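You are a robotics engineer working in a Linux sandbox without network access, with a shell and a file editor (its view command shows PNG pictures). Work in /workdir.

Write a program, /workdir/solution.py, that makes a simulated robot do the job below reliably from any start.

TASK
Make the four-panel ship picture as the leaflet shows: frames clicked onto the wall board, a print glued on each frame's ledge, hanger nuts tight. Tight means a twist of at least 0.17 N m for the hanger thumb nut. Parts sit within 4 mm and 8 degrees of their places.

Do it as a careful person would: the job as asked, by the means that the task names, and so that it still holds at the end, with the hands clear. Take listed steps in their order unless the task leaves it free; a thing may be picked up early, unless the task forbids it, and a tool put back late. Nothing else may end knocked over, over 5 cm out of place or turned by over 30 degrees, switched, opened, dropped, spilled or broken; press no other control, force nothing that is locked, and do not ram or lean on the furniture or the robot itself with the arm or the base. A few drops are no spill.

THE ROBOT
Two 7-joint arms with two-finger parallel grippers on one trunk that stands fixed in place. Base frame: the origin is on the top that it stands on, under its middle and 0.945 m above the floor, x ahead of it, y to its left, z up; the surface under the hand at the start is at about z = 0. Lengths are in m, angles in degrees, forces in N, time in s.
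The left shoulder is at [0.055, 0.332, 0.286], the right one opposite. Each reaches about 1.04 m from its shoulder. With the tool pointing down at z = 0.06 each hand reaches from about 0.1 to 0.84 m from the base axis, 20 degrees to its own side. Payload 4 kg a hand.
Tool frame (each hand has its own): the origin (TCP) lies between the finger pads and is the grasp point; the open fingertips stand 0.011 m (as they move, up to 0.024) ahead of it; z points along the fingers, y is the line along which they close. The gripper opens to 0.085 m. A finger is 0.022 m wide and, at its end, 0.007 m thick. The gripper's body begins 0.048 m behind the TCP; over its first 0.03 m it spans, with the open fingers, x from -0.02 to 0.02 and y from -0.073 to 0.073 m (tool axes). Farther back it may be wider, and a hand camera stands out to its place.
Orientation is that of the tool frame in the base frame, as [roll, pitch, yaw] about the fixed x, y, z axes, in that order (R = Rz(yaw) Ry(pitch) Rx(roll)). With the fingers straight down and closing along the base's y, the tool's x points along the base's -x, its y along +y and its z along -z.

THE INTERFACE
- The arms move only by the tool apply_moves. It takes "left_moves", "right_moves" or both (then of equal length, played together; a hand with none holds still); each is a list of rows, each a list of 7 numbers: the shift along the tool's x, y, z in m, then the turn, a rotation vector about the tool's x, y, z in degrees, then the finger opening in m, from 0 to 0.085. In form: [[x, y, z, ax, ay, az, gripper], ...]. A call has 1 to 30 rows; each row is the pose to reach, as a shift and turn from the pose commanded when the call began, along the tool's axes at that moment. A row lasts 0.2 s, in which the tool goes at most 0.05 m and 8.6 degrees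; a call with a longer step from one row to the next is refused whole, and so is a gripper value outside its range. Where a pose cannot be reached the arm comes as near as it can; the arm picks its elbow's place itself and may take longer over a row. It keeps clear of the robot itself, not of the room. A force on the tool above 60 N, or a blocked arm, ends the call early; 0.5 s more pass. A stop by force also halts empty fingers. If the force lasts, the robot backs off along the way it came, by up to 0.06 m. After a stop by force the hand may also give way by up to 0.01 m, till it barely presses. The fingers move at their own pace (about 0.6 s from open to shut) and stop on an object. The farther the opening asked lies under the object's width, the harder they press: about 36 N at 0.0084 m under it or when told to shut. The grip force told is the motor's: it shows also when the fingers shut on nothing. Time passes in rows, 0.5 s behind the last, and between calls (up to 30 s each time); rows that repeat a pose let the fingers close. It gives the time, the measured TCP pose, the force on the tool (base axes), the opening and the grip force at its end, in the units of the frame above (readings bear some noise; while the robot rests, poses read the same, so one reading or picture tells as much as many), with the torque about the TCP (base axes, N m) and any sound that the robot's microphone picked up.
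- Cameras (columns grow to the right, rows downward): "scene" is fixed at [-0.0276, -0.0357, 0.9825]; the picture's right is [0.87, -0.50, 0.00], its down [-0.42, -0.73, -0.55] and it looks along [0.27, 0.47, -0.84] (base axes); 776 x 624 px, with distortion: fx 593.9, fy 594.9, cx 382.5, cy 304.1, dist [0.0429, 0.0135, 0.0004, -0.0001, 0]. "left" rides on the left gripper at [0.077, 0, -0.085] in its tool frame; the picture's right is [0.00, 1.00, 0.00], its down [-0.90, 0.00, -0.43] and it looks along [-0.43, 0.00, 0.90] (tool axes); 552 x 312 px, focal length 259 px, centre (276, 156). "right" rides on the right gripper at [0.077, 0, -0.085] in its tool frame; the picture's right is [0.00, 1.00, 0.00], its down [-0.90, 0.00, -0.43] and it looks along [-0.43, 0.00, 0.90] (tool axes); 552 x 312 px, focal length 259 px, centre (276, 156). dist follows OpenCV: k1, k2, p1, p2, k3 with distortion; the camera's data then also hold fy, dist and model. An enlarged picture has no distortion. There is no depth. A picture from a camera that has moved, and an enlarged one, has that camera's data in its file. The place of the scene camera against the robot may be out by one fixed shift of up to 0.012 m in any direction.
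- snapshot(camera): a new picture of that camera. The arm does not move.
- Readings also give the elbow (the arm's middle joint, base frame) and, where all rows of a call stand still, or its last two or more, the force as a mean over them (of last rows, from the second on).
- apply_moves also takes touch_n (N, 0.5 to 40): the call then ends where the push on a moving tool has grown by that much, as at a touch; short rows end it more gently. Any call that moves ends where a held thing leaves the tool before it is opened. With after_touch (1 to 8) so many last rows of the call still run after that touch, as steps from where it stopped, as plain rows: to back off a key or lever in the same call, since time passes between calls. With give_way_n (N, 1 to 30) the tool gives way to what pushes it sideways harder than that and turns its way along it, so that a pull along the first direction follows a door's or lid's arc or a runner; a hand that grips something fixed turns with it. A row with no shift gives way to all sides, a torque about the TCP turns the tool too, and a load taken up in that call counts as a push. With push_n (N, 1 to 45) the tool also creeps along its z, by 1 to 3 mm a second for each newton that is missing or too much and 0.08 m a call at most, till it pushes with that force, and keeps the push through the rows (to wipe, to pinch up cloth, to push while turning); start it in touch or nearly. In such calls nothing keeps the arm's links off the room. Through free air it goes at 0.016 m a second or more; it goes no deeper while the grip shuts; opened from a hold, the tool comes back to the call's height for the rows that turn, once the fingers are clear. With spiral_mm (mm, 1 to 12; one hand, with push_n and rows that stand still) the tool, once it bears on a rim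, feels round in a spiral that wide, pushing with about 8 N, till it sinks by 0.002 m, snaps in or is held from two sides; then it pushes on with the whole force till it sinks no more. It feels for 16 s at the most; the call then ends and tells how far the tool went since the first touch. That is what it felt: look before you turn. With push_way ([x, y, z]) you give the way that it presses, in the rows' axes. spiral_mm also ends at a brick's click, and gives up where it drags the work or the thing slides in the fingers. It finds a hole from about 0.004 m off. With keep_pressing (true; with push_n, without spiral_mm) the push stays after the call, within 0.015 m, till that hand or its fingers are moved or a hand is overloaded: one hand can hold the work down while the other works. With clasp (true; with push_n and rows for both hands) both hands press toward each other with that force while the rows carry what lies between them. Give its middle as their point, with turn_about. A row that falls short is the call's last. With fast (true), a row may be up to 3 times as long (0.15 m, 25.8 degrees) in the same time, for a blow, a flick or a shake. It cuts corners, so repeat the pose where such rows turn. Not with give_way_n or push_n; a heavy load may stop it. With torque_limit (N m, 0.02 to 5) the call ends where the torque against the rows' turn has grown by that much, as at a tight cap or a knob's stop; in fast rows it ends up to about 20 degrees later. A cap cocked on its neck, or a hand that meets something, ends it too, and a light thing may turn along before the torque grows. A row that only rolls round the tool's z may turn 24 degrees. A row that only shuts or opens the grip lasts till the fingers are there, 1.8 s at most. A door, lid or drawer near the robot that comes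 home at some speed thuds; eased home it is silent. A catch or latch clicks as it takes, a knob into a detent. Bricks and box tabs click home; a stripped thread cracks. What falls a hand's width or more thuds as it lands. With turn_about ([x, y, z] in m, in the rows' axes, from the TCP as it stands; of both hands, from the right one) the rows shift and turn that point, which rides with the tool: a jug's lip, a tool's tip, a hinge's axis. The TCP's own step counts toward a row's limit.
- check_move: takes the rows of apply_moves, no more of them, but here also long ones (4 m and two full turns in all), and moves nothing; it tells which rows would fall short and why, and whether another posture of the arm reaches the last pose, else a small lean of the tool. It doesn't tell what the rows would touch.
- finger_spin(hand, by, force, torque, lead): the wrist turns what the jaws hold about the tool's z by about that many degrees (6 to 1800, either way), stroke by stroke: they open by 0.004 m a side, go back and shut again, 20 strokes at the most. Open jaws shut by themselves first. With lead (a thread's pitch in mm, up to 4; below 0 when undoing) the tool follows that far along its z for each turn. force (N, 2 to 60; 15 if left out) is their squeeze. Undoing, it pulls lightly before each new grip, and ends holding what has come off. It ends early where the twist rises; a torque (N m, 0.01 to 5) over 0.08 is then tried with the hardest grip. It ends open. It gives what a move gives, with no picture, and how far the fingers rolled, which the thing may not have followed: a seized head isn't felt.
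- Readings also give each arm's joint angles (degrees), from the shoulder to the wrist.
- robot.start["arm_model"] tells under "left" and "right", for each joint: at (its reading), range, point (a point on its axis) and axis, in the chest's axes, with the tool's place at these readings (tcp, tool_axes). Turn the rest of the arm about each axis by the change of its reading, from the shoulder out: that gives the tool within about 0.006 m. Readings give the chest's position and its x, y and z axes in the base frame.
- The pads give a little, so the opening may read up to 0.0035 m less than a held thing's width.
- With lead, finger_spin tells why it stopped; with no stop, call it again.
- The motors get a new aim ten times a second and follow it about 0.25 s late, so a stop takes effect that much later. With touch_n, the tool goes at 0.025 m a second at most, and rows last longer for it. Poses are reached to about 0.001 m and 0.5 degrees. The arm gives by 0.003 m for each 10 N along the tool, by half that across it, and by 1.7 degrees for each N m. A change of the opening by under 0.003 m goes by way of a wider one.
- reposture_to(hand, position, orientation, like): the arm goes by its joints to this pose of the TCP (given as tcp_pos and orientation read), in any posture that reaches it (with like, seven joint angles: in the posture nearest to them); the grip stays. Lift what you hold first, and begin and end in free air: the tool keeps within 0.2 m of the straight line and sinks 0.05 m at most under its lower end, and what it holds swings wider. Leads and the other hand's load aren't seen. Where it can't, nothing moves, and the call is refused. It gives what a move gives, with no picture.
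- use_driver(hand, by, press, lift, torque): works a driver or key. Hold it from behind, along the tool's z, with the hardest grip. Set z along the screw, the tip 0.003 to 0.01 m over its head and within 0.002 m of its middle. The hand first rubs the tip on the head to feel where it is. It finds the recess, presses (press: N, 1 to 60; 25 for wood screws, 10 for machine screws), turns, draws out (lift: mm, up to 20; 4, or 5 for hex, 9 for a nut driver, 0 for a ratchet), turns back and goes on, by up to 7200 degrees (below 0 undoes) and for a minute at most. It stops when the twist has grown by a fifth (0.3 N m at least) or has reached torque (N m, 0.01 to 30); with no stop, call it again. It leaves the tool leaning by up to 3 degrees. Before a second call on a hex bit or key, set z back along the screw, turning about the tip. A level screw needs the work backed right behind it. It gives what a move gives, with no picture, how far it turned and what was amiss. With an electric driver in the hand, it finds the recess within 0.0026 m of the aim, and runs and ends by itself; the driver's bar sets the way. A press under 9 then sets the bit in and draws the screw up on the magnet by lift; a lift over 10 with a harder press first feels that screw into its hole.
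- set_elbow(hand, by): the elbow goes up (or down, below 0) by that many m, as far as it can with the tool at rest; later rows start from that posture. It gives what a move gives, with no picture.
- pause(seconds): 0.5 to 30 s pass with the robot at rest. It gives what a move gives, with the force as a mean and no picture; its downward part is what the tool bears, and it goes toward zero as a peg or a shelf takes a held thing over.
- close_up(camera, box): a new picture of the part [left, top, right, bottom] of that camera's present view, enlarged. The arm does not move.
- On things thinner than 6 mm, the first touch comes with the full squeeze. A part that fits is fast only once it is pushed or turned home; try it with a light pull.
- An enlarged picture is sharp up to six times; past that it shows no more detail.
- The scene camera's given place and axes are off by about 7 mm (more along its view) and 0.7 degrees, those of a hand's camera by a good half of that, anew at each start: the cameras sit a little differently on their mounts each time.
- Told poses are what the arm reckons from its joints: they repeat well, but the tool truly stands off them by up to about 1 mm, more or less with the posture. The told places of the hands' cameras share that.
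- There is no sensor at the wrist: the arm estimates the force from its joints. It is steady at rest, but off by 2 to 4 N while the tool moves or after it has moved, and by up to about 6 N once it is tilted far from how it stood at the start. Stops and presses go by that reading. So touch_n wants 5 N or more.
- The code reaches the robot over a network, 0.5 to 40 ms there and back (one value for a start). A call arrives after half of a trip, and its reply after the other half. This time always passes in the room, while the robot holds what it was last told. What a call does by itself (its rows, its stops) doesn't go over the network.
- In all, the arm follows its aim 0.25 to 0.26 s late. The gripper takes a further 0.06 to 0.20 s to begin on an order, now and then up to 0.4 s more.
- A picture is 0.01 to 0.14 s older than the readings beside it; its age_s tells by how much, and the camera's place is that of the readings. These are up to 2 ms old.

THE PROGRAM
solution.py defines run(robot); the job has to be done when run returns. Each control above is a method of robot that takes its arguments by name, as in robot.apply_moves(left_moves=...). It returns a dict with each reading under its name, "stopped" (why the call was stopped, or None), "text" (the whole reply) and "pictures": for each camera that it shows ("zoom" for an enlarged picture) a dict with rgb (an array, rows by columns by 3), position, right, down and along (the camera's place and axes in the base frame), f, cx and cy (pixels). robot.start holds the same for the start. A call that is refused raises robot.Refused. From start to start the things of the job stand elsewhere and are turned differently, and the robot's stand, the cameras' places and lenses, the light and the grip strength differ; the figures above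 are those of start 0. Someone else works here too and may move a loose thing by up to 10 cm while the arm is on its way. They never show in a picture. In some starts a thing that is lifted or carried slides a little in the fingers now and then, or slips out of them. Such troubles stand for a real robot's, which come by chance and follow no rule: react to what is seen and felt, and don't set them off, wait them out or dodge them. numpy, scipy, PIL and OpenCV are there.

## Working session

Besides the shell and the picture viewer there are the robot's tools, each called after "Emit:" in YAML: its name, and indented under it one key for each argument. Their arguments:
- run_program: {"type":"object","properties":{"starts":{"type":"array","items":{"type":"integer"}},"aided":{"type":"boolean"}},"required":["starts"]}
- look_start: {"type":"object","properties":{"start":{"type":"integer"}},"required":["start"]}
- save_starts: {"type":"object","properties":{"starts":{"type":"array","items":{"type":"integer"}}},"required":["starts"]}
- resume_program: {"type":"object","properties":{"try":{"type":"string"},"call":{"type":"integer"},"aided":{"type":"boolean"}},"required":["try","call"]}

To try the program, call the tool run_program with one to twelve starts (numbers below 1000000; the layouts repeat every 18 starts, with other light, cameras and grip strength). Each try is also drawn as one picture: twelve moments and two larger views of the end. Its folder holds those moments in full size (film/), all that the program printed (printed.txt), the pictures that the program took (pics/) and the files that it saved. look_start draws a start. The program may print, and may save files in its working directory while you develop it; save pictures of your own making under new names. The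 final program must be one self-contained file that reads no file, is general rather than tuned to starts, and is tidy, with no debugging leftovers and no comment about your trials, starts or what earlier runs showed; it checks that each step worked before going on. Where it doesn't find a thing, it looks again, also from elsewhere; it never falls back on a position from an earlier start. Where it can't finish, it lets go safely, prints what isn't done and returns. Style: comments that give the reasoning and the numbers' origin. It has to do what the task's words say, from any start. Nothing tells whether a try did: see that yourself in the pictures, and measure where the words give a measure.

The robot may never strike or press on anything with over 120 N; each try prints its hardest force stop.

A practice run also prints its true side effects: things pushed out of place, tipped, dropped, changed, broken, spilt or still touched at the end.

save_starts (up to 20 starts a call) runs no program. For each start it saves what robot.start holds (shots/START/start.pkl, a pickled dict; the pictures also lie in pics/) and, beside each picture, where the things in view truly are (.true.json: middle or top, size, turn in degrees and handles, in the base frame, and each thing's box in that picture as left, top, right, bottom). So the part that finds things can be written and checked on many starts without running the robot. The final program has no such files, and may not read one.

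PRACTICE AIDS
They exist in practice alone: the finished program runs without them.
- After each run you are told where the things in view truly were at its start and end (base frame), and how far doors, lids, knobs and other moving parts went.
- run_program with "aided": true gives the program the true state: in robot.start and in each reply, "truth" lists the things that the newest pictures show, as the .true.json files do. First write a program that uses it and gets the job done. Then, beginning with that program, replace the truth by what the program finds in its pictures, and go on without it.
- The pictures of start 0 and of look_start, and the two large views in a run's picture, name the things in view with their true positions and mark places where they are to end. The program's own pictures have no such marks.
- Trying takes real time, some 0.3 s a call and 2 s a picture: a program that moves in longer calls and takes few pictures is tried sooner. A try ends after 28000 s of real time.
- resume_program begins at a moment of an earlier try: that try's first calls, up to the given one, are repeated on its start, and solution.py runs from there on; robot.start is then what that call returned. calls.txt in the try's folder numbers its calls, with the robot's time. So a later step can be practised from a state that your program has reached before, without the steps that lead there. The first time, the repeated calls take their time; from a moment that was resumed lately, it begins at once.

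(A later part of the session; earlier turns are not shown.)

```bash
cd /workdir; d=runs/027_start36; grep -v "^  #" $d/log.txt; grep "^  #" $d/log.txt | cut -c1-150 | head -60
```

```text
leaflet [0.4391 0.4533] 1.6328621068259255 [(0.4365, 0.455, 0.0)]
mount left [ 1.0369 -2.4743 -0.8783] [0.1612 0.2337 0.1643]
mount right [0.1785 0.9241 0.396 ] [-0.2486 -0.2207  0.3409]
board: d=[-0.3, -1.2, -8.0] yaw -0.1 tilt 0/0
wave print: d=[-0.6, 0.8, -0.5] yaw 0.0 tilt 0/0
rock print: d=[-0.8, 0.2, -0.5] yaw 0.1 tilt 0/0
stern print: d=[-1.0, 0.4, -0.5] yaw 0.0 tilt 0/0
bow print: d=[-0.0, -0.1, -0.5] yaw 0.1 tilt 0/0
frame: d=[0.4, -0.2, 0.0] yaw 0.4 tilt 0/0
frame: d=[-0.3, -0.5, 0.0] yaw 0.1 tilt 0/0
frame: d=[0.6, -0.9, 0.0] yaw -0.3 tilt 0/0
frame: d=[1.7, -0.7, 0.0] yaw -1.6 tilt 0/0
glue bottle: d=[-0.2, 1.1, -0.5] yaw -0.1 tilt 0/0
hanger: d=[-0.5, 1.0, 0.0] yaw -0.3 tilt 0/0
hanger: d=[-0.3, 0.8, 0.0] yaw 1.0 tilt 0/0
nut: d=[-0.6, 1.6, 0.0] yaw -2.7 tilt 0/0
nut: d=[-1.1, 2.2, 0.0] yaw 9.6 tilt 0/0
hanger rest: d=[0.3, -1.2, 0.0] yaw -89.8 tilt 0/0
seek glue bottle: d=[-1.0, 1.0, -0.5] yaw -0.2 tilt 0/0
seek hanger: d=[-0.0, -0.8, -1.8] yaw -0.2 tilt 7/0
seek hanger: d=[-0.2, -0.2, -0.1] yaw 0.5 tilt 7/0
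seek nut: d=[-1.2, 0.3, 0.0] yaw -0.4 tilt 0/0
seek nut: d=[-1.6, 0.6, 0.0] yaw -0.3 tilt 0/0
  #1 r t=3 repost dq=1  p=[404.7, -337.6, 420.1] f=[0.8, 0.2, -1.4] w=85.2 gf=0.0 q=[11, 9, 14, 76, 0, 102, 103] 
  #2 r t=5 repost dq=5  p=[311.9, -512.7, 396.8] f=[1.4, -1.0, -1.5] w=85.2 gf=0.1 q=[-25, 2, 12, 88, 0, 93, 87] 
  #3 r t=8 repost dq=5  p=[155.4, -588.6, 368.7] f=[0.5, -0.3, -2.5] w=85.2 gf=0.0 q=[-65, -5, 5, 100, 0, 85, 69] 
  #4 l t=13 repost dq=0  p=[269.7, 497.8, 397.8] f=[0.0, 1.4, -0.3] w=85.2 gf=0.0 q=[-22, -12, 0, 102, 14, 84, -68] 
  #5 snapshot left
  #6 l t=15 repost dq=7  p=[269.7, 663.4, 397.4] f=[-1.0, -0.1, 1.0] w=85.2 gf=0.0 q=[-43, 2, 7, 90, 10, 76, -41] 
  #7 snapshot left
  #8 l t=18 repost dq=1  p=[269.9, 883.4, 397.6] f=[-0.6, 0.2, 0.9] w=85.2 gf=0.1 q=[-66, 29, 1, 53, 6, 83, -24] 
  #9 snapshot left
  #10 l t=25 repost dq=0  p=[269.3, 325.7, 397.7] f=[1.1, 1.2, 1.5] w=85.2 gf=0.1 q=[-21, -12, 0, 103, -14, 95, 110] 
  #11 snapshot left
  #12 l t=28 repost dq=1  p=[269.6, 106.0, 398.1] f=[0.6, 0.2, 1.1] w=85.2 gf=0.1 q=[32, -8, -1, 99, -13, 81, 58] 
  #13 snapshot left
  #14 l t=41 repost dq=2  p=[342.9, 310.9, 398.5] f=[0.8, -1.3, 2.0] w=85.2 gf=0.0 q=[-9, -12, 1, 102, -13, 81, 56] 
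  #15 l t=44 repost dq=1  p=[262.4, 494.4, 398.2] f=[0.9, -0.2, 1.2] w=85.2 gf=0.1 q=[-54, -15, 1, 104, -13, 82, 55] 
  #16 snapshot left
  #17 l t=46 repost dq=0  p=[315.5, 494.0, 210.8] f=[-0.3, 0.4, 2.2] w=85.2 gf=0.0 q=[-33, 6, 0, 120, 0, 54, 64] 
  #18 snapshot left
  #19 l t=51 repost dq=2  p=[314.2, 546.2, 104.3] f=[0.4, 0.0, 1.4] w=85.2 gf=0.0 q=[-52, 29, -2, 114, -12, 50, 148] 
  #20 snapshot left
  #21 l t=59 repost dq=1  p=[323.5, 466.5, 113.9] f=[-0.8, -1.0, 0.6] w=85.2 gf=0.0 q=[-21, 28, 0, 115, 7, 55, 2] 
  #22 l t=67 repost dq=2  p=[358.8, 416.2, 146.3] f=[-1.5, 0.6, -0.1] w=85.2 gf=0.0 q=[9, 27, 2, 116, 27, 60, -145] 
  #23 snapshot left
  #24 l t=70 repost dq=2  p=[338.1, 494.5, 114.3] f=[0.7, -0.3, 0.5] w=85.2 gf=0.1 q=[-29, 20, 2, 125, -1, 36, -148] 
  #25 snapshot left
  #26 l t=76 repost dq=0  p=[269.5, 580.0, 236.2] f=[0.4, -0.1, 0.1] w=85.2 gf=0.0 q=[-50, 7, 1, 113, -1, 60, -39] 
  #27 l t=82 repost dq=2  p=[155.6, 590.0, 368.5] f=[0.0, -0.7, 0.9] w=85.2 gf=0.1 q=[-68, -5, 2, 100, 0, 85, 70] 
  #28 r t=86 repost dq=24  p=[402.6, -376.8, 381.6] f=[-0.6, -2.4, -0.7] w=85.2 gf=0.0 q=[-34, 1, -21, 92, -5, 82, 58] 
  #29 r t=88 repost dq=6  p=[412.9, -186.4, 389.8] f=[-0.8, -1.6, -0.1] w=85.2 gf=0.0 q=[0, 4, -16, 89, -8, 80, 52] 
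  #30 r t=90 repost dq=7  p=[316.9, -1.1, 397.1] f=[0.6, -0.1, -1.3] w=85.2 gf=0.2 q=[38, 6, -7, 86, -10, 78, 46] 
  #31 snapshot right
  #32 r t=92 repost dq=2  p=[317.5, 51.6, 223.7] f=[0.4, -0.2, 0.0] w=85.2 gf=0.0 q=[54, 25, -2, 91, 0, 64, 34] 
  #33 snapshot right
  #34 r t=97 repost dq=4  p=[362.7, 24.0, 118.4] f=[0.2, -0.2, -0.5] w=85.2 gf=0.0 q=[37, 37, -4, 95, -15, 55, 119] 
  #35 snapshot right
  #36 r t=104 repost dq=0  p=[287.3, 44.4, 118.5] f=[-0.1, -1.1, 0.4] w=85.2 gf=0.1 q=[61, 37, -2, 92, 7, 62, -5] 
  #37 r t=111 repost dq=1  p=[239.4, 94.9, 159.7] f=[0.8, -2.4, -0.8] w=85.2 gf=0.1 q=[86, 38, 1, 90, 29, 69, -129] 
  #38 snapshot right
  #39 r t=113 repost dq=2  p=[318.4, 74.6, 128.1] f=[-0.5, -0.6, -0.8] w=85.2 gf=0.1 q=[59, 34, 2, 94, -1, 52, -146] 
  #40 snapshot right
  #41 r t=131 repost dq=0  p=[400.3, 156.1, 158.3] f=[-0.3, 0.1, -2.3] w=85.2 gf=0.0 q=[57, 36, 0, 87, 6, 42, -102] 
  #42 r t=134 repost dq=1  p=[336.7, 203.8, 160.3] f=[0.1, -0.7, -0.3] w=85.2 gf=0.0 q=[67, 38, 0, 82, 14, 48, -46] 
  #43 close_up right
  #44 r t=137 repost dq=0  p=[497.9, -104.9, 209.4] f=[0.0, 0.0, -0.5] w=85.2 gf=0.0 q=[25, 25, -4, 95, 4, 53, -8] 
  #45 r t=140 repost dq=2  p=[425.8, -475.1, 300.0] f=[0.6, 0.4, -0.5] w=85.2 gf=0.0 q=[-21, 10, 0, 98, 2, 69, 31] 
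  #46 r t=143 repost dq=4  p=[155.9, -588.8, 368.1] f=[1.9, 0.1, -0.2] w=85.2 gf=0.0 q=[-66, -5, 3, 100, 0, 85, 70] 
  #47 l t=148 repost dq=1  p=[106.9, 610.9, 99.8] f=[0.1, -0.9, 2.1] w=85.2 gf=0.1 q=[-90, 26, -1, 122, -10, 46, 157] 
  #48 close_up left
  #49 l t=151 repost dq=0  p=[119.4, 741.6, 99.3] f=[-0.4, -1.6, 1.0] w=85.2 gf=0.0 q=[-93, 31, 0, 111, -24, 42, 112] 
  #50 close_up left
  #51 l t=154 repost dq=3  p=[155.3, 589.8, 368.9] f=[0.6, -0.4, 0.2] w=85.2 gf=0.0 q=[-73, -5, -2, 100, 0, 85, 71] 
  #52 r t=158 repost dq=3  p=[483.4, -272.5, 252.8] f=[1.1, -0.8, -0.2] w=85.2 gf=0.0 q=[1, 16, -1, 99, -8, 61, 65] 
  #53 r t=162 repost dq=3  p=[159.3, 192.7, 104.6] f=[0.2, 0.6, 0.0] w=85.2 gf=0.1 q=[71, 36, -2, 98, -17, 36, 60] 
  #54 close_up right
  #55 r t=164 repost dq=1  p=[211.4, 256.2, 104.3] f=[-0.2, -1.6, -0.9] w=85.2 gf=0.1 q=[70, 44, 0, 81, -17, 46, 62] 
  #56 close_up right
```

```bash
cd /workdir; cat dev/e4.py dev/e5.py | cut -c1-260 | head -70; for r in 021 022; do echo == $r; cat runs/${r}*/log.txt | grep -v "snapshot\|close_up" | sed 's/ q=\[[^]]*\]//; s/-0\.0,/0,/g; s/ 0\.0,/ 0,/g' | cut -c1-260 | (head -12; echo ...; tail -14); done
```

```text
def roll(a,deg,dz,step=20,**kw):
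    n=int(abs(deg)/step-.01)+1
    return a.rows([[0,0,dz*(i+1)/n,0,0,deg*(i+1)/n,a.order] for i in range(n)],**kw)
def run(robot):
    robot,room,L,R=setup(robot); L.order=.034
    def show(s): log('     ',s,'yaw %.1f'%yaw_of(L.pose),'aim %.1f'%yaw_of(L.aim),robot.last['left_ft_torque'])
    roll(L,-105,0); show('back')
    for i in range(16):
        L.grip(.018); st=roll(L,150,.0004,torque_limit=.15); show('turn')
        if st: break
        L.grip(.034); roll(L,-150,0); show('back')
        if i%5==0: tr2(L,'nut')
    tr2(L,'nut'); L.grip(.034); L.line(shift(.4085,.62,L.aim[2,3])@DOWN); show('mid'); L.grip(0); show('grip')
    for i in range(10):
        roll(L,3,0); show('step'); tr2(L,'nut'); tr(robot,'board')
SIGHT=shift(.077,0,-.085)@turn('y',-15.5)
def lookat(a,p,ds,azs,ts,pen):
    P=[];X=[]
    for i,d in enumerate(ds):
        for j,az in enumerate(azs):
            for t in ts:
                P.append([shift(*p)@turn('z',az)@turn('y',t)@shift(z=d)@DOWN@inverse(SIGHT)]); X.append(5*i+pen*j+abs(t)*.4)
    c,q=a.postures(P); c=c+X; i=c.argmin()
    if not np.isfinite(c[i]): raise Trouble('no posture')
    a.travel(q[i]); a.line(rest=1)
def run(robot):
  try:
    robot=Spy(robot); room=Room(); L,R=[Arm(robot,h,room) for h in('left','right')]
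    R.park()
    for a,ys in((L,(.95,.65,.35,.05)),(R,(-.25,-.55))):
        if a is R: L.park()
        for y in ys:
            lookat(a,(.27,y,0),(.5,.42),(-90,90) if a is L else (90,-90),(0,15,-15),3)
            keep(a,robot.snapshot(camera=a.side)['pictures'][a.side],'survey')
  except Exception as e: import traceback; log(traceback.format_exc())
== 021
  #1 l t=85 apply_ 6r[0.0, 0, 0, 0, 0, -105.0, 34.0]  p=[408.6, 619.7, 51.2] f=[-0.6, 0.3, -0.2] w=33.9 gf=0.1 
      back yaw -104.6 aim -104.9 [0.03, -0.13, -0.03]
  #2 l t=86 apply_ 1r[0.0, 0, 0, 0, 0, 0, 18.0]  p=[408.4, 620.0, 51.1] f=[-0.1, 0.7, -0.2] w=24.2 gf=21.1 
  #3 l t=89 apply_ 8r[0.0, 0, 0.4, 0, 0, 150.0, 18.0] {'torque_limit': 0.15} p=[408.6, 619.3, 50.2] f=[2.0, -0.2, -0.7] w=24.2 gf=20.1 
      turn yaw 104.8 aim 105.1 [-0.1, -0.1, -0.05]
  #4 l t=90 apply_ 1r[0.0, 0, 0, 0, 0, 0, 34.0]  p=[408.6, 619.5, 50.2] f=[0.2, -0.3, -0.8] w=33.9 gf=0.1 
  #5 l t=93 apply_ 8r[0.0, 0, 0, 0, 0, -150.0, 34.0]  p=[408.6, 620.1, 50.3] f=[-0.3, -1.0, -1.0] w=33.9 gf=0.1 
      back yaw -105.0 aim -104.9 [0.17, -0.08, -0.02]
   TRUTH [('hanger thumb nut', [0.409, 0.62, 0.03], 84.0, 0)]
  #7 l t=94 apply_ 1r[0.0, 0, 0, 0, 0, 0, 18.0]  p=[408.4, 620.2, 50.4] f=[-0.7, 0.8, 0.3] w=25.0 gf=21.1 
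  #8 l t=97 apply_ 8r[0.0, 0, 0.4, 0, 0, 150.0, 18.0] {'torque_limit': 0.15} p=[409.0, 620.2, 49.4] f=[0.2, 0.7, 0.5] w=23.0 gf=17.3 
      turn yaw 105.0 aim 105.1 [0.01, -0.04, -0.05]
...
   TRUTH [('hanger thumb nut', [0.407, 0.62, 0.025], -124.0, 0)]
   TRUTH [('wall board', [0.317, 0.5, 0.015], -90.0, 0)]
  #85 l t=217 apply_ 1r[0.0, 0, 0, 0, 0, 3.0, 0.0]  p=[409.7, 619.0, 43.8] f=[-1.2, -2.2, 0.6] w=24.6 gf=35.5 
      step yaw 157.1 aim 156.0 [-0.17, -0.05, 0.44]
   TRUTH [('hanger thumb nut', [0.407, 0.62, 0.025], -125.0, 0)]
   TRUTH [('wall board', [0.317, 0.5, 0.015], -90.0, 0)]
  #87 l t=218 apply_ 1r[0.0, 0, 0, 0, 0, 3.0, 0.0]  p=[410.2, 618.7, 43.8] f=[-2.4, -2.9, 1.0] w=25.0 gf=35.7 
      step yaw 154.1 aim 153.0 [0.1, -0.34, 0.37]
   TRUTH [('hanger thumb nut', [0.407, 0.62, 0.025], -125.0, 0)]
   TRUTH [('wall board', [0.317, 0.5, 0.015], -90.0, 0)]
  #89 l t=218 apply_ 1r[0.0, 0, 0, 0, 0, 3.0, 0.0]  p=[409.9, 618.6, 43.7] f=[0.8, -3.1, 0.2] w=25.0 gf=36.1 
      step yaw 151.0 aim 150.0 [0.08, 0.03, 0.29]
   TRUTH [('hanger thumb nut', [0.407, 0.62, 0.025], -125.0, 0)]
   TRUTH [('wall board', [0.317, 0.5, 0.015], -90.0, 0)]
== 022
  #1 r t=4 repost dq=1  p=[450.2, -390.4, 373.5] f=[1.2, -2.5, 0.6] w=85.1 gf=0.1 
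  #2 r t=7 repost dq=4  p=[155.2, -589.3, 368.2] f=[1.9, -1.5, 1.5] w=85.1 gf=0.0 
  #1 r t=6 repost dq=1  p=[306.0, -569.0, 336.3] f=[1.3, 0.7, -0.7] w=85.3 gf=0.1 
  #2 r t=12 repost dq=5  p=[155.9, -589.1, 367.5] f=[1.4, 0.2, 0.0] w=85.3 gf=0.0 
  #1 r t=3 repost dq=2  p=[431.4, -399.9, 350.4] f=[0.2, 0.3, -0.1] w=85.2 gf=0.0 
  #2 r t=7 repost dq=1  p=[155.5, -589.1, 367.9] f=[-0.6, -0.7, 1.2] w=85.2 gf=0.0 
  #1 r t=3 repost dq=1  p=[428.1, -401.5, 347.3] f=[-2.2, 0.6, 0.6] w=85.1 gf=0.1 
  #2 r t=7 repost dq=2  p=[155.3, -589.0, 367.9] f=[-1.8, 2.3, 0.5] w=85.1 gf=0.1 
  #1 r t=4 repost dq=1  p=[445.2, -392.9, 370.6] f=[1.6, 1.6, -0.3] w=85.1 gf=0.0 
  #2 r t=7 repost dq=2  p=[156.1, -588.9, 367.6] f=[2.0, -0.9, 1.4] w=85.1 gf=0.1 
  #1 r t=3 repost dq=0  p=[434.1, -399.8, 331.2] f=[1.5, -0.4, 0.0] w=85.1 gf=0.1 
  #2 r t=7 repost dq=0  p=[155.8, -589.6, 367.8] f=[-0.1, -0.2, 1.4] w=85.1 gf=0.0 
...
```

```bash
cd /workdir; cat runs/021*/log.txt | grep -v "snapshot\|close_up" | sed 's/ q=\[[^]]*\]//; s/-0\.0,/0,/g; s/ 0\.0,/ 0,/g' | cut -c1-330 | tail -62 | head -34; grep -h "snap\b\|snap'\|click" runs/0*/log.txt | grep -v snapshot | cut -c1-420 | head -5; grep -h "left the tool" runs/0*/log.txt | cut -c1-420 | head -3; grep -h "touch_n" runs/019*/log.txt | cut -c1-500 | head -5
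```

```text
      back yaw -104.9 aim -104.9 [0.02, -0.19, -0.13]
  #57 l t=190 apply_ 1r[0.0, 0, 0, 0, 0, 0, 18.0]  p=[408.1, 620.3, 45.6] f=[-1.2, 0.8, -0.5] w=25.0 gf=22.6 
  #58 l t=192 apply_ 8r[0.0, 0, 0.4, 0, 0, 150.0, 18.0] {'torque_limit': 0.15} p=[408.3, 619.7, 44.2] f=[-0.4, 0.4, -0.5] w=23.0 gf=17.7 
      turn yaw 105.1 aim 105.1 [-0.06, -0.35, -0.09]
  #59 l t=194 apply_ 1r[0.0, 0, 0, 0, 0, 0, 34.0]  p=[408.2, 620.0, 45.0] f=[-1.2, -1.0, 1.0] w=34.3 gf=0.0 
  #60 l t=196 apply_ 8r[0.0, 0, 0, 0, 0, -150.0, 34.0]  p=[408.6, 619.7, 45.9] f=[-0.2, -0.1, 0.3] w=34.3 gf=0.1 
      back yaw -104.9 aim -104.9 [0.03, 0.01, -0.09]
  #61 l t=197 apply_ 1r[0.0, 0, 0, 0, 0, 0, 18.0]  p=[408.2, 620.2, 45.6] f=[-1.1, 0.2, 0.2] w=25.0 gf=22.1 
  #62 l t=200 apply_ 8r[0.0, 0, 0.4, 0, 0, 150.0, 18.0] {'torque_limit': 0.15} p=[408.1, 619.8, 43.8] f=[-0.4, 0.1, -1.0] w=23.0 gf=18.3 
      turn yaw 105.3 aim 105.1 [0.09, -0.21, -0.01]
  #63 l t=202 apply_ 1r[0, 0, 0, 0, 0, 0, 34.0]  p=[408.6, 619.8, 44.4] f=[-0.1, -0.6, 0.5] w=34.3 gf=0.2 
  #64 l t=205 apply_ 8r[0.0, 0, 0, 0, 0, -150.0, 34.0]  p=[408.9, 620.2, 44.7] f=[-0.4, 0.2, -0.5] w=34.3 gf=0.1 
      back yaw -104.8 aim -104.9 [0.0, -0.11, -0.06]
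  #65 l t=206 apply_ 1r[0.0, 0, 0, 0, 0, 0, 18.0]  p=[408.3, 620.4, 44.9] f=[-0.4, 0.9, 1.0] w=25.0 gf=23.1 
  #66 l t=207 apply_ 8r[0.0, 0, 0.4, 0, 0, 150.0, 18.0] {'torque_limit': 0.15} p=[407.0, 620.3, 43.5] f=[-4.4, 0.1, 1.1] w=23.0 gf=18.1 ['stopped in row 3 (left hand): the torque grew by the amount asked; the commanded pose is now the measured one']
      turn yaw -129.6 aim -129.6 [0.06, -0.14, -0.09]
   TRUTH [('hanger thumb nut', [0.407, 0.62, 0.025], -108.0, 0)]
  #68 l t=208 apply_ 1r[0.0, 0, 0, 0, 0, 0, 34.0]  p=[408.8, 619.6, 43.7] f=[-1.4, -0.8, 1.0] w=34.3 gf=0.0 
  #69 l t=210 apply_ 7r[-0.7, -1.3, 0, 0.1, -0.3, 50.4, 34.0]  p=[409.9, 620.2, 44.1] f=[0.0, -0.7, -0.7] w=34.3 gf=0.1 
      mid yaw -179.6 aim -180.0 [0.18, -0.14, -0.08]
  #70 l t=211 apply_ 1r[0.0, 0, 0, 0, 0, 0, 0.0]  p=[410.1, 620.3, 44.1] f=[-0.8, -0.4, 0.3] w=23.8 gf=36.1 
      grip yaw -179.4 aim -180.0 [0.2, -0.26, 0.1]
  #71 l t=212 apply_ 1r[0.0, 0, 0, 0, 0, 3.0, 0.0]  p=[410.1, 620.0, 44.1] f=[0.1, 2.6, 0.2] w=23.8 gf=35.5 
      step yaw 178.1 aim 177.0 [0.02, -0.17, 0.28]
   TRUTH [('hanger thumb nut', [0.407, 0.62, 0.025], -111.0, 0)]
   TRUTH [('wall board', [0.318, 0.5, 0.015], -90.0, 0)]
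  #73 l t=212 apply_ 1r[0.0, 0, 0, 0, 0, 3.0, 0.0]  p=[410.1, 619.8, 44.1] f=[0.4, 0.6, -0.5] w=23.8 gf=35.7 
      step yaw 175.2 aim 174.0 [0.14, -0.08, 0.32]
   TRUTH [('hanger thumb nut', [0.407, 0.62, 0.025], -114.0, 0)]
   TRUTH [('wall board', [0.317, 0.5, 0.015], -90.0, 0)]
  #75 l t=213 apply_ 1r[0.0, 0, 0, 0, 0, 3.0, 0.0]  p=[410.0, 619.6, 44.2] f=[-0.6, 0.2, -0.6] w=23.8 gf=36.0 
      step yaw 172.1 aim 171.0 [0.1, -0.22, 0.39]
   TRUTH [('hanger thumb nut', [0.407, 0.62, 0.025], -117.0, 0)]
   TRUTH [('wall board', [0.317, 0.5, 0.015], -90.0, 0)]
l t=16.8  [9 rows 2.0s] p=[0.3001 0.6336 0.0384] err=[0.6 0.1 8.4] rerr=[ 0.2 -0.1  0.1] f=[ 1.1 -0.9  0.1] tq=[0.43, 0.07, -0.19] w=0.0729 gf=35.9 q=[-40, 36, 16, 118, -19, 28, -109] stop=stopped in row 8 (left hand): the force on the tool changed by as much ['heard: snap', "stopped in row 8 (left hand): the force on the tool changed by as much as was asked; the commanded pose now lies on the row's line, as far alon
l t=58.1  [8 rows 1.5s] p=[0.589  0.428  0.2457] err=[208.  200.    0.7] rerr=[ 0.4 -0.  -0.2] f=[-2.  -1.6 -0.3] tq=[0.2, -0.34, -0.13] w=0.0308 gf=0.1 q=[18, 15, 31, 121, -52, 4, -63] stop=stopped in row 2 (left hand): the held thing left the tool; the comman ['stops so far: 5, the hardest at 83 N', 'stopped in row 2 (left hand): the held thing left the tool; the commanded pose is now the measured one']
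l t=144.9 repose 0.4s p=[ 0.6315 -0.0023  0.5176] err=[ -29.4 -619.   301.3] rerr=[ 30.7 -48.5 -62.2] f=[-3.8  0.9 -0.1] tq=[0.28, 0.0, -0.27] w=0.0718 gf=0.0 q=[32, 9, 3, 98, -75, 2, 3] stop=stopped (left hand): the held thing left the tool; the commanded pose  ['stops so far: 21, the hardest at 87 N', 'stopped (left hand): the held thing left the tool; the commanded pose is now the measured one']
  #60 l t=289 apply_ 3r[0.0, 0.0, -80.0, 0.0, 0.0, 0.0, 54.0]  p=[481.8, 129.9, 120.1] f=[-1.4, -0.2, -0.2] w=53.8 gf=0.1 q=[23, 33, -3, 98, 2, 49, 155] ['stopped in row 3 (left hand): the held thing left the tool; the commanded pose is now the measured one']
  #20 l t=78 apply_ 9r[0.0, 0.0, 18.0, -0.0, 0.0, 0.0, 19.0] {'touch_n': 5} p=[408.6, 619.6, 50.8] f=[0.2, -0.3, 1.4] w=25.0 gf=19.7 q=[-39, 39, 1, 104, -1, 37, -140] ["stopped in row 8 (left hand): the force on the tool changed by as much as was asked; the commanded pose now lies on the row's line, as far along as the tool got"]
```

```bash
cd /workdir; grep -h -B2 -A4 "heard: snap" runs/0*/log.txt | cut -c1-520 | head -40; grep -h "heard" runs/0*/log.txt | grep -o "heard[^']*'" | sort | uniq -c; grep -h -o "stopped[^']*'" runs/0*/log.txt | sed 's/row [0-9]*/row N/' | cut -c1-200 | sort | uniq -c; grep -h -o "[^']*out of reach[^']*" runs/0*/log.txt | head -3
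```

```text
l t=12.5  [2 rows 1.9s] p=[0.2285 0.8507 0.1012] err=[ 0.5 -0.3  1.2] rerr=[0. 0. 0.] f=[-0.4 -1.4 -0.8] tq=[0.3, -0.2, -0.15] w=0.0729 gf=35.6 q=[-66, 44, 10, 82, -8, 55, -68] stop= []
l t=14.6  [8 rows 1.8s] p=[0.2997 0.6334 0.0562] err=[ 0.2 -0.1  1.2] rerr=[-0.1  0.1 -0.2] f=[-0.7 -0.7 -1. ] tq=[0.11, -0.15, -0.09] w=0.0729 gf=35.1 q=[-40, 34, 17, 117, -18, 32, -110] stop= []
l t=16.8  [9 rows 2.0s] p=[0.3001 0.6336 0.0384] err=[0.6 0.1 8.4] rerr=[ 0.2 -0.1  0.1] f=[ 1.1 -0.9  0.1] tq=[0.43, 0.07, -0.19] w=0.0729 gf=35.9 q=[-40, 36, 16, 118, -19, 28, -109] stop=stopped in row 8 (left hand): the force on the tool changed by as much ['heard: snap', "stopped in row 8 (left hand): the force on the tool changed by as much as was asked; the commanded pose now lies on the row's line, as far along as the tool got"]
l t=18.4  [5 rows 2.5s] p=[0.3001 0.6336 0.0384] err=[0. 0. 0.] rerr=[0. 0. 0.] f=[ 0.4 -2.5 14.8] tq=[0.15, -0.18, 0.15] w=0.0729 gf=35.9 q=[-40, 36, 16, 118, -19, 28, -109] stop= []
l t=19.7  [1 rows 1.3s] p=[0.2998 0.6335 0.0383] err=[-0.3 -0.1 -0.1] rerr=[ 0.   0.1 -0. ] f=[ 0.2 -0.3  1.3] tq=[0.17, -0.21, -0.06] w=0.0819 gf=0.0 q=[-40, 36, 16, 118, -20, 28, -109] stop= []
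l t=21.4  [5 rows 1.4s] p=[0.2986 0.6337 0.2322] err=[-1.5  0.1 -6.2] rerr=[-0.2  0.1  0. ] f=[-0.7 -0.7  0.3] tq=[0.23, -0.25, -0.12] w=0.0846 gf=0.0 q=[-31, 16, 27, 104, -8, 62, -119] stop= []
l t=27.3 repose 3.8s p=[0.3139 0.1716 0.2233] err=[-0.5 -0.5  0. ] rerr=[-0.1  0.2 -0. ] f=[-1.5  0.9  0.4] tq=[-0.11, -0.14, -0.52] w=0.0846 gf=0.0 q=[86, 40, 1, 125, 52, 84, -168] stop= []
      1 heard: snap'
      1 heard: thud, thud, thud'
      1 stopped (left hand): the arm was blocked (hand on something outside);  ['
      1 stopped (left hand): the arm was blocked (hand on something outside); the commanded pose is now the measured one'
      9 stopped (left hand): the force on the tool passed its limit at 60 N (t ['
      9 stopped (left hand): the force on the tool passed its limit at 60 N (the readings are from after the stop); the commanded pose is now the measured one'
      1 stopped (left hand): the force on the tool passed its limit at 62 N (t ['
      1 stopped (left hand): the force on the tool passed its limit at 62 N (the readings are from after the stop); the commanded pose is now the measured one'
      1 stopped (left hand): the force on the tool passed its limit at 68 N (t ['
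      1 stopped (left hand): the force on the tool passed its limit at 68 N (the readings are from after the stop); the commanded pose is now the measured one'
      1 stopped (left hand): the force on the tool passed its limit at 70 N (t ['
      1 stopped (left hand): the force on the tool passed its limit at 70 N (the readings are from after the stop); the commanded pose is now the measured one'
      1 stopped (left hand): the force on the tool passed its limit at 71 N (t ['
      1 stopped (left hand): the force on the tool passed its limit at 71 N (the readings are from after the stop); the commanded pose is now the measured one'
      2 stopped (left hand): the force on the tool passed its limit at 73 N (t ['
      2 stopped (left hand): the force on the tool passed its limit at 73 N (the readings are from after the stop); the commanded pose is now the measured one'
      1 stopped (left hand): the force on the tool passed its limit at 74 N (t ['
      1 stopped (left hand): the force on the tool passed its limit at 74 N (the readings are from after the stop); the commanded pose is now the measured one'
      1 stopped (left hand): the force on the tool passed its limit at 76 N (t ['
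      1 stopped (left hand): the force on the tool passed its limit at 76 N (the readings are from after the stop); the commanded pose is now the measured one'
      1 stopped (left hand): the force on the tool passed its limit at 83 N (t ['
      1 stopped (left hand): the force on the tool passed its limit at 83 N (the readings are from after the stop); the commanded pose is now the measured one'
      1 stopped (left hand): the force on the tool passed its limit at 87 N (t ['
      1 stopped (left hand): the force on the tool passed its limit at 87 N (the readings are from after the stop); the commanded pose is now the measured one'
      1 stopped (left hand): the held thing left the tool; the commanded pose  ['
      1 stopped (left hand): the held thing left the tool; the commanded pose is now the measured one'
      1 stopped in row N (left hand): the force on the tool changed by as muc ["stopped in row 11 (left hand): the force on the tool changed by as much as was asked; the commanded pose now lies on the row'
      1 stopped in row N (left hand): the force on the tool changed by as much ["stopped in row 8 (left hand): the force on the tool changed by as much as was asked; the commanded pose now lies on the row'
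      1 stopped in row N (left hand): the force on the tool changed by as much ["stopped in row 9 (left hand): the force on the tool changed by as much as was asked; the commanded pose now lies on the row'
      2 stopped in row N (left hand): the force on the tool changed by as much ['
     19 stopped in row N (left hand): the force on the tool changed by as much as was asked; the commanded pose now lies on the row'
      2 stopped in row N (left hand): the force on the tool passed its limit a ['
      1 stopped in row N (left hand): the force on the tool passed its limit at 66 N (the readings are from after the stop); the commanded pose is now the measured one'
      1 stopped in row N (left hand): the force on the tool passed its limit at 85 N (the readings are from after the stop); the commanded pose is now the measured one'
      1 stopped in row N (left hand): the held thing left the tool; the comman ['
      2 stopped in row N (left hand): the held thing left the tool; the commanded pose is now the measured one'
      1 stopped in row N (left hand): the torque grew by the amount asked; the commanded pose is now the measured one'
      1 stopped in row N (right hand): the force on the tool changed by as much as was asked; the commanded pose now lies on the row'
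      1 stopped'
      1 stopped: the twist at the wrist rose to the torque asked for'
```

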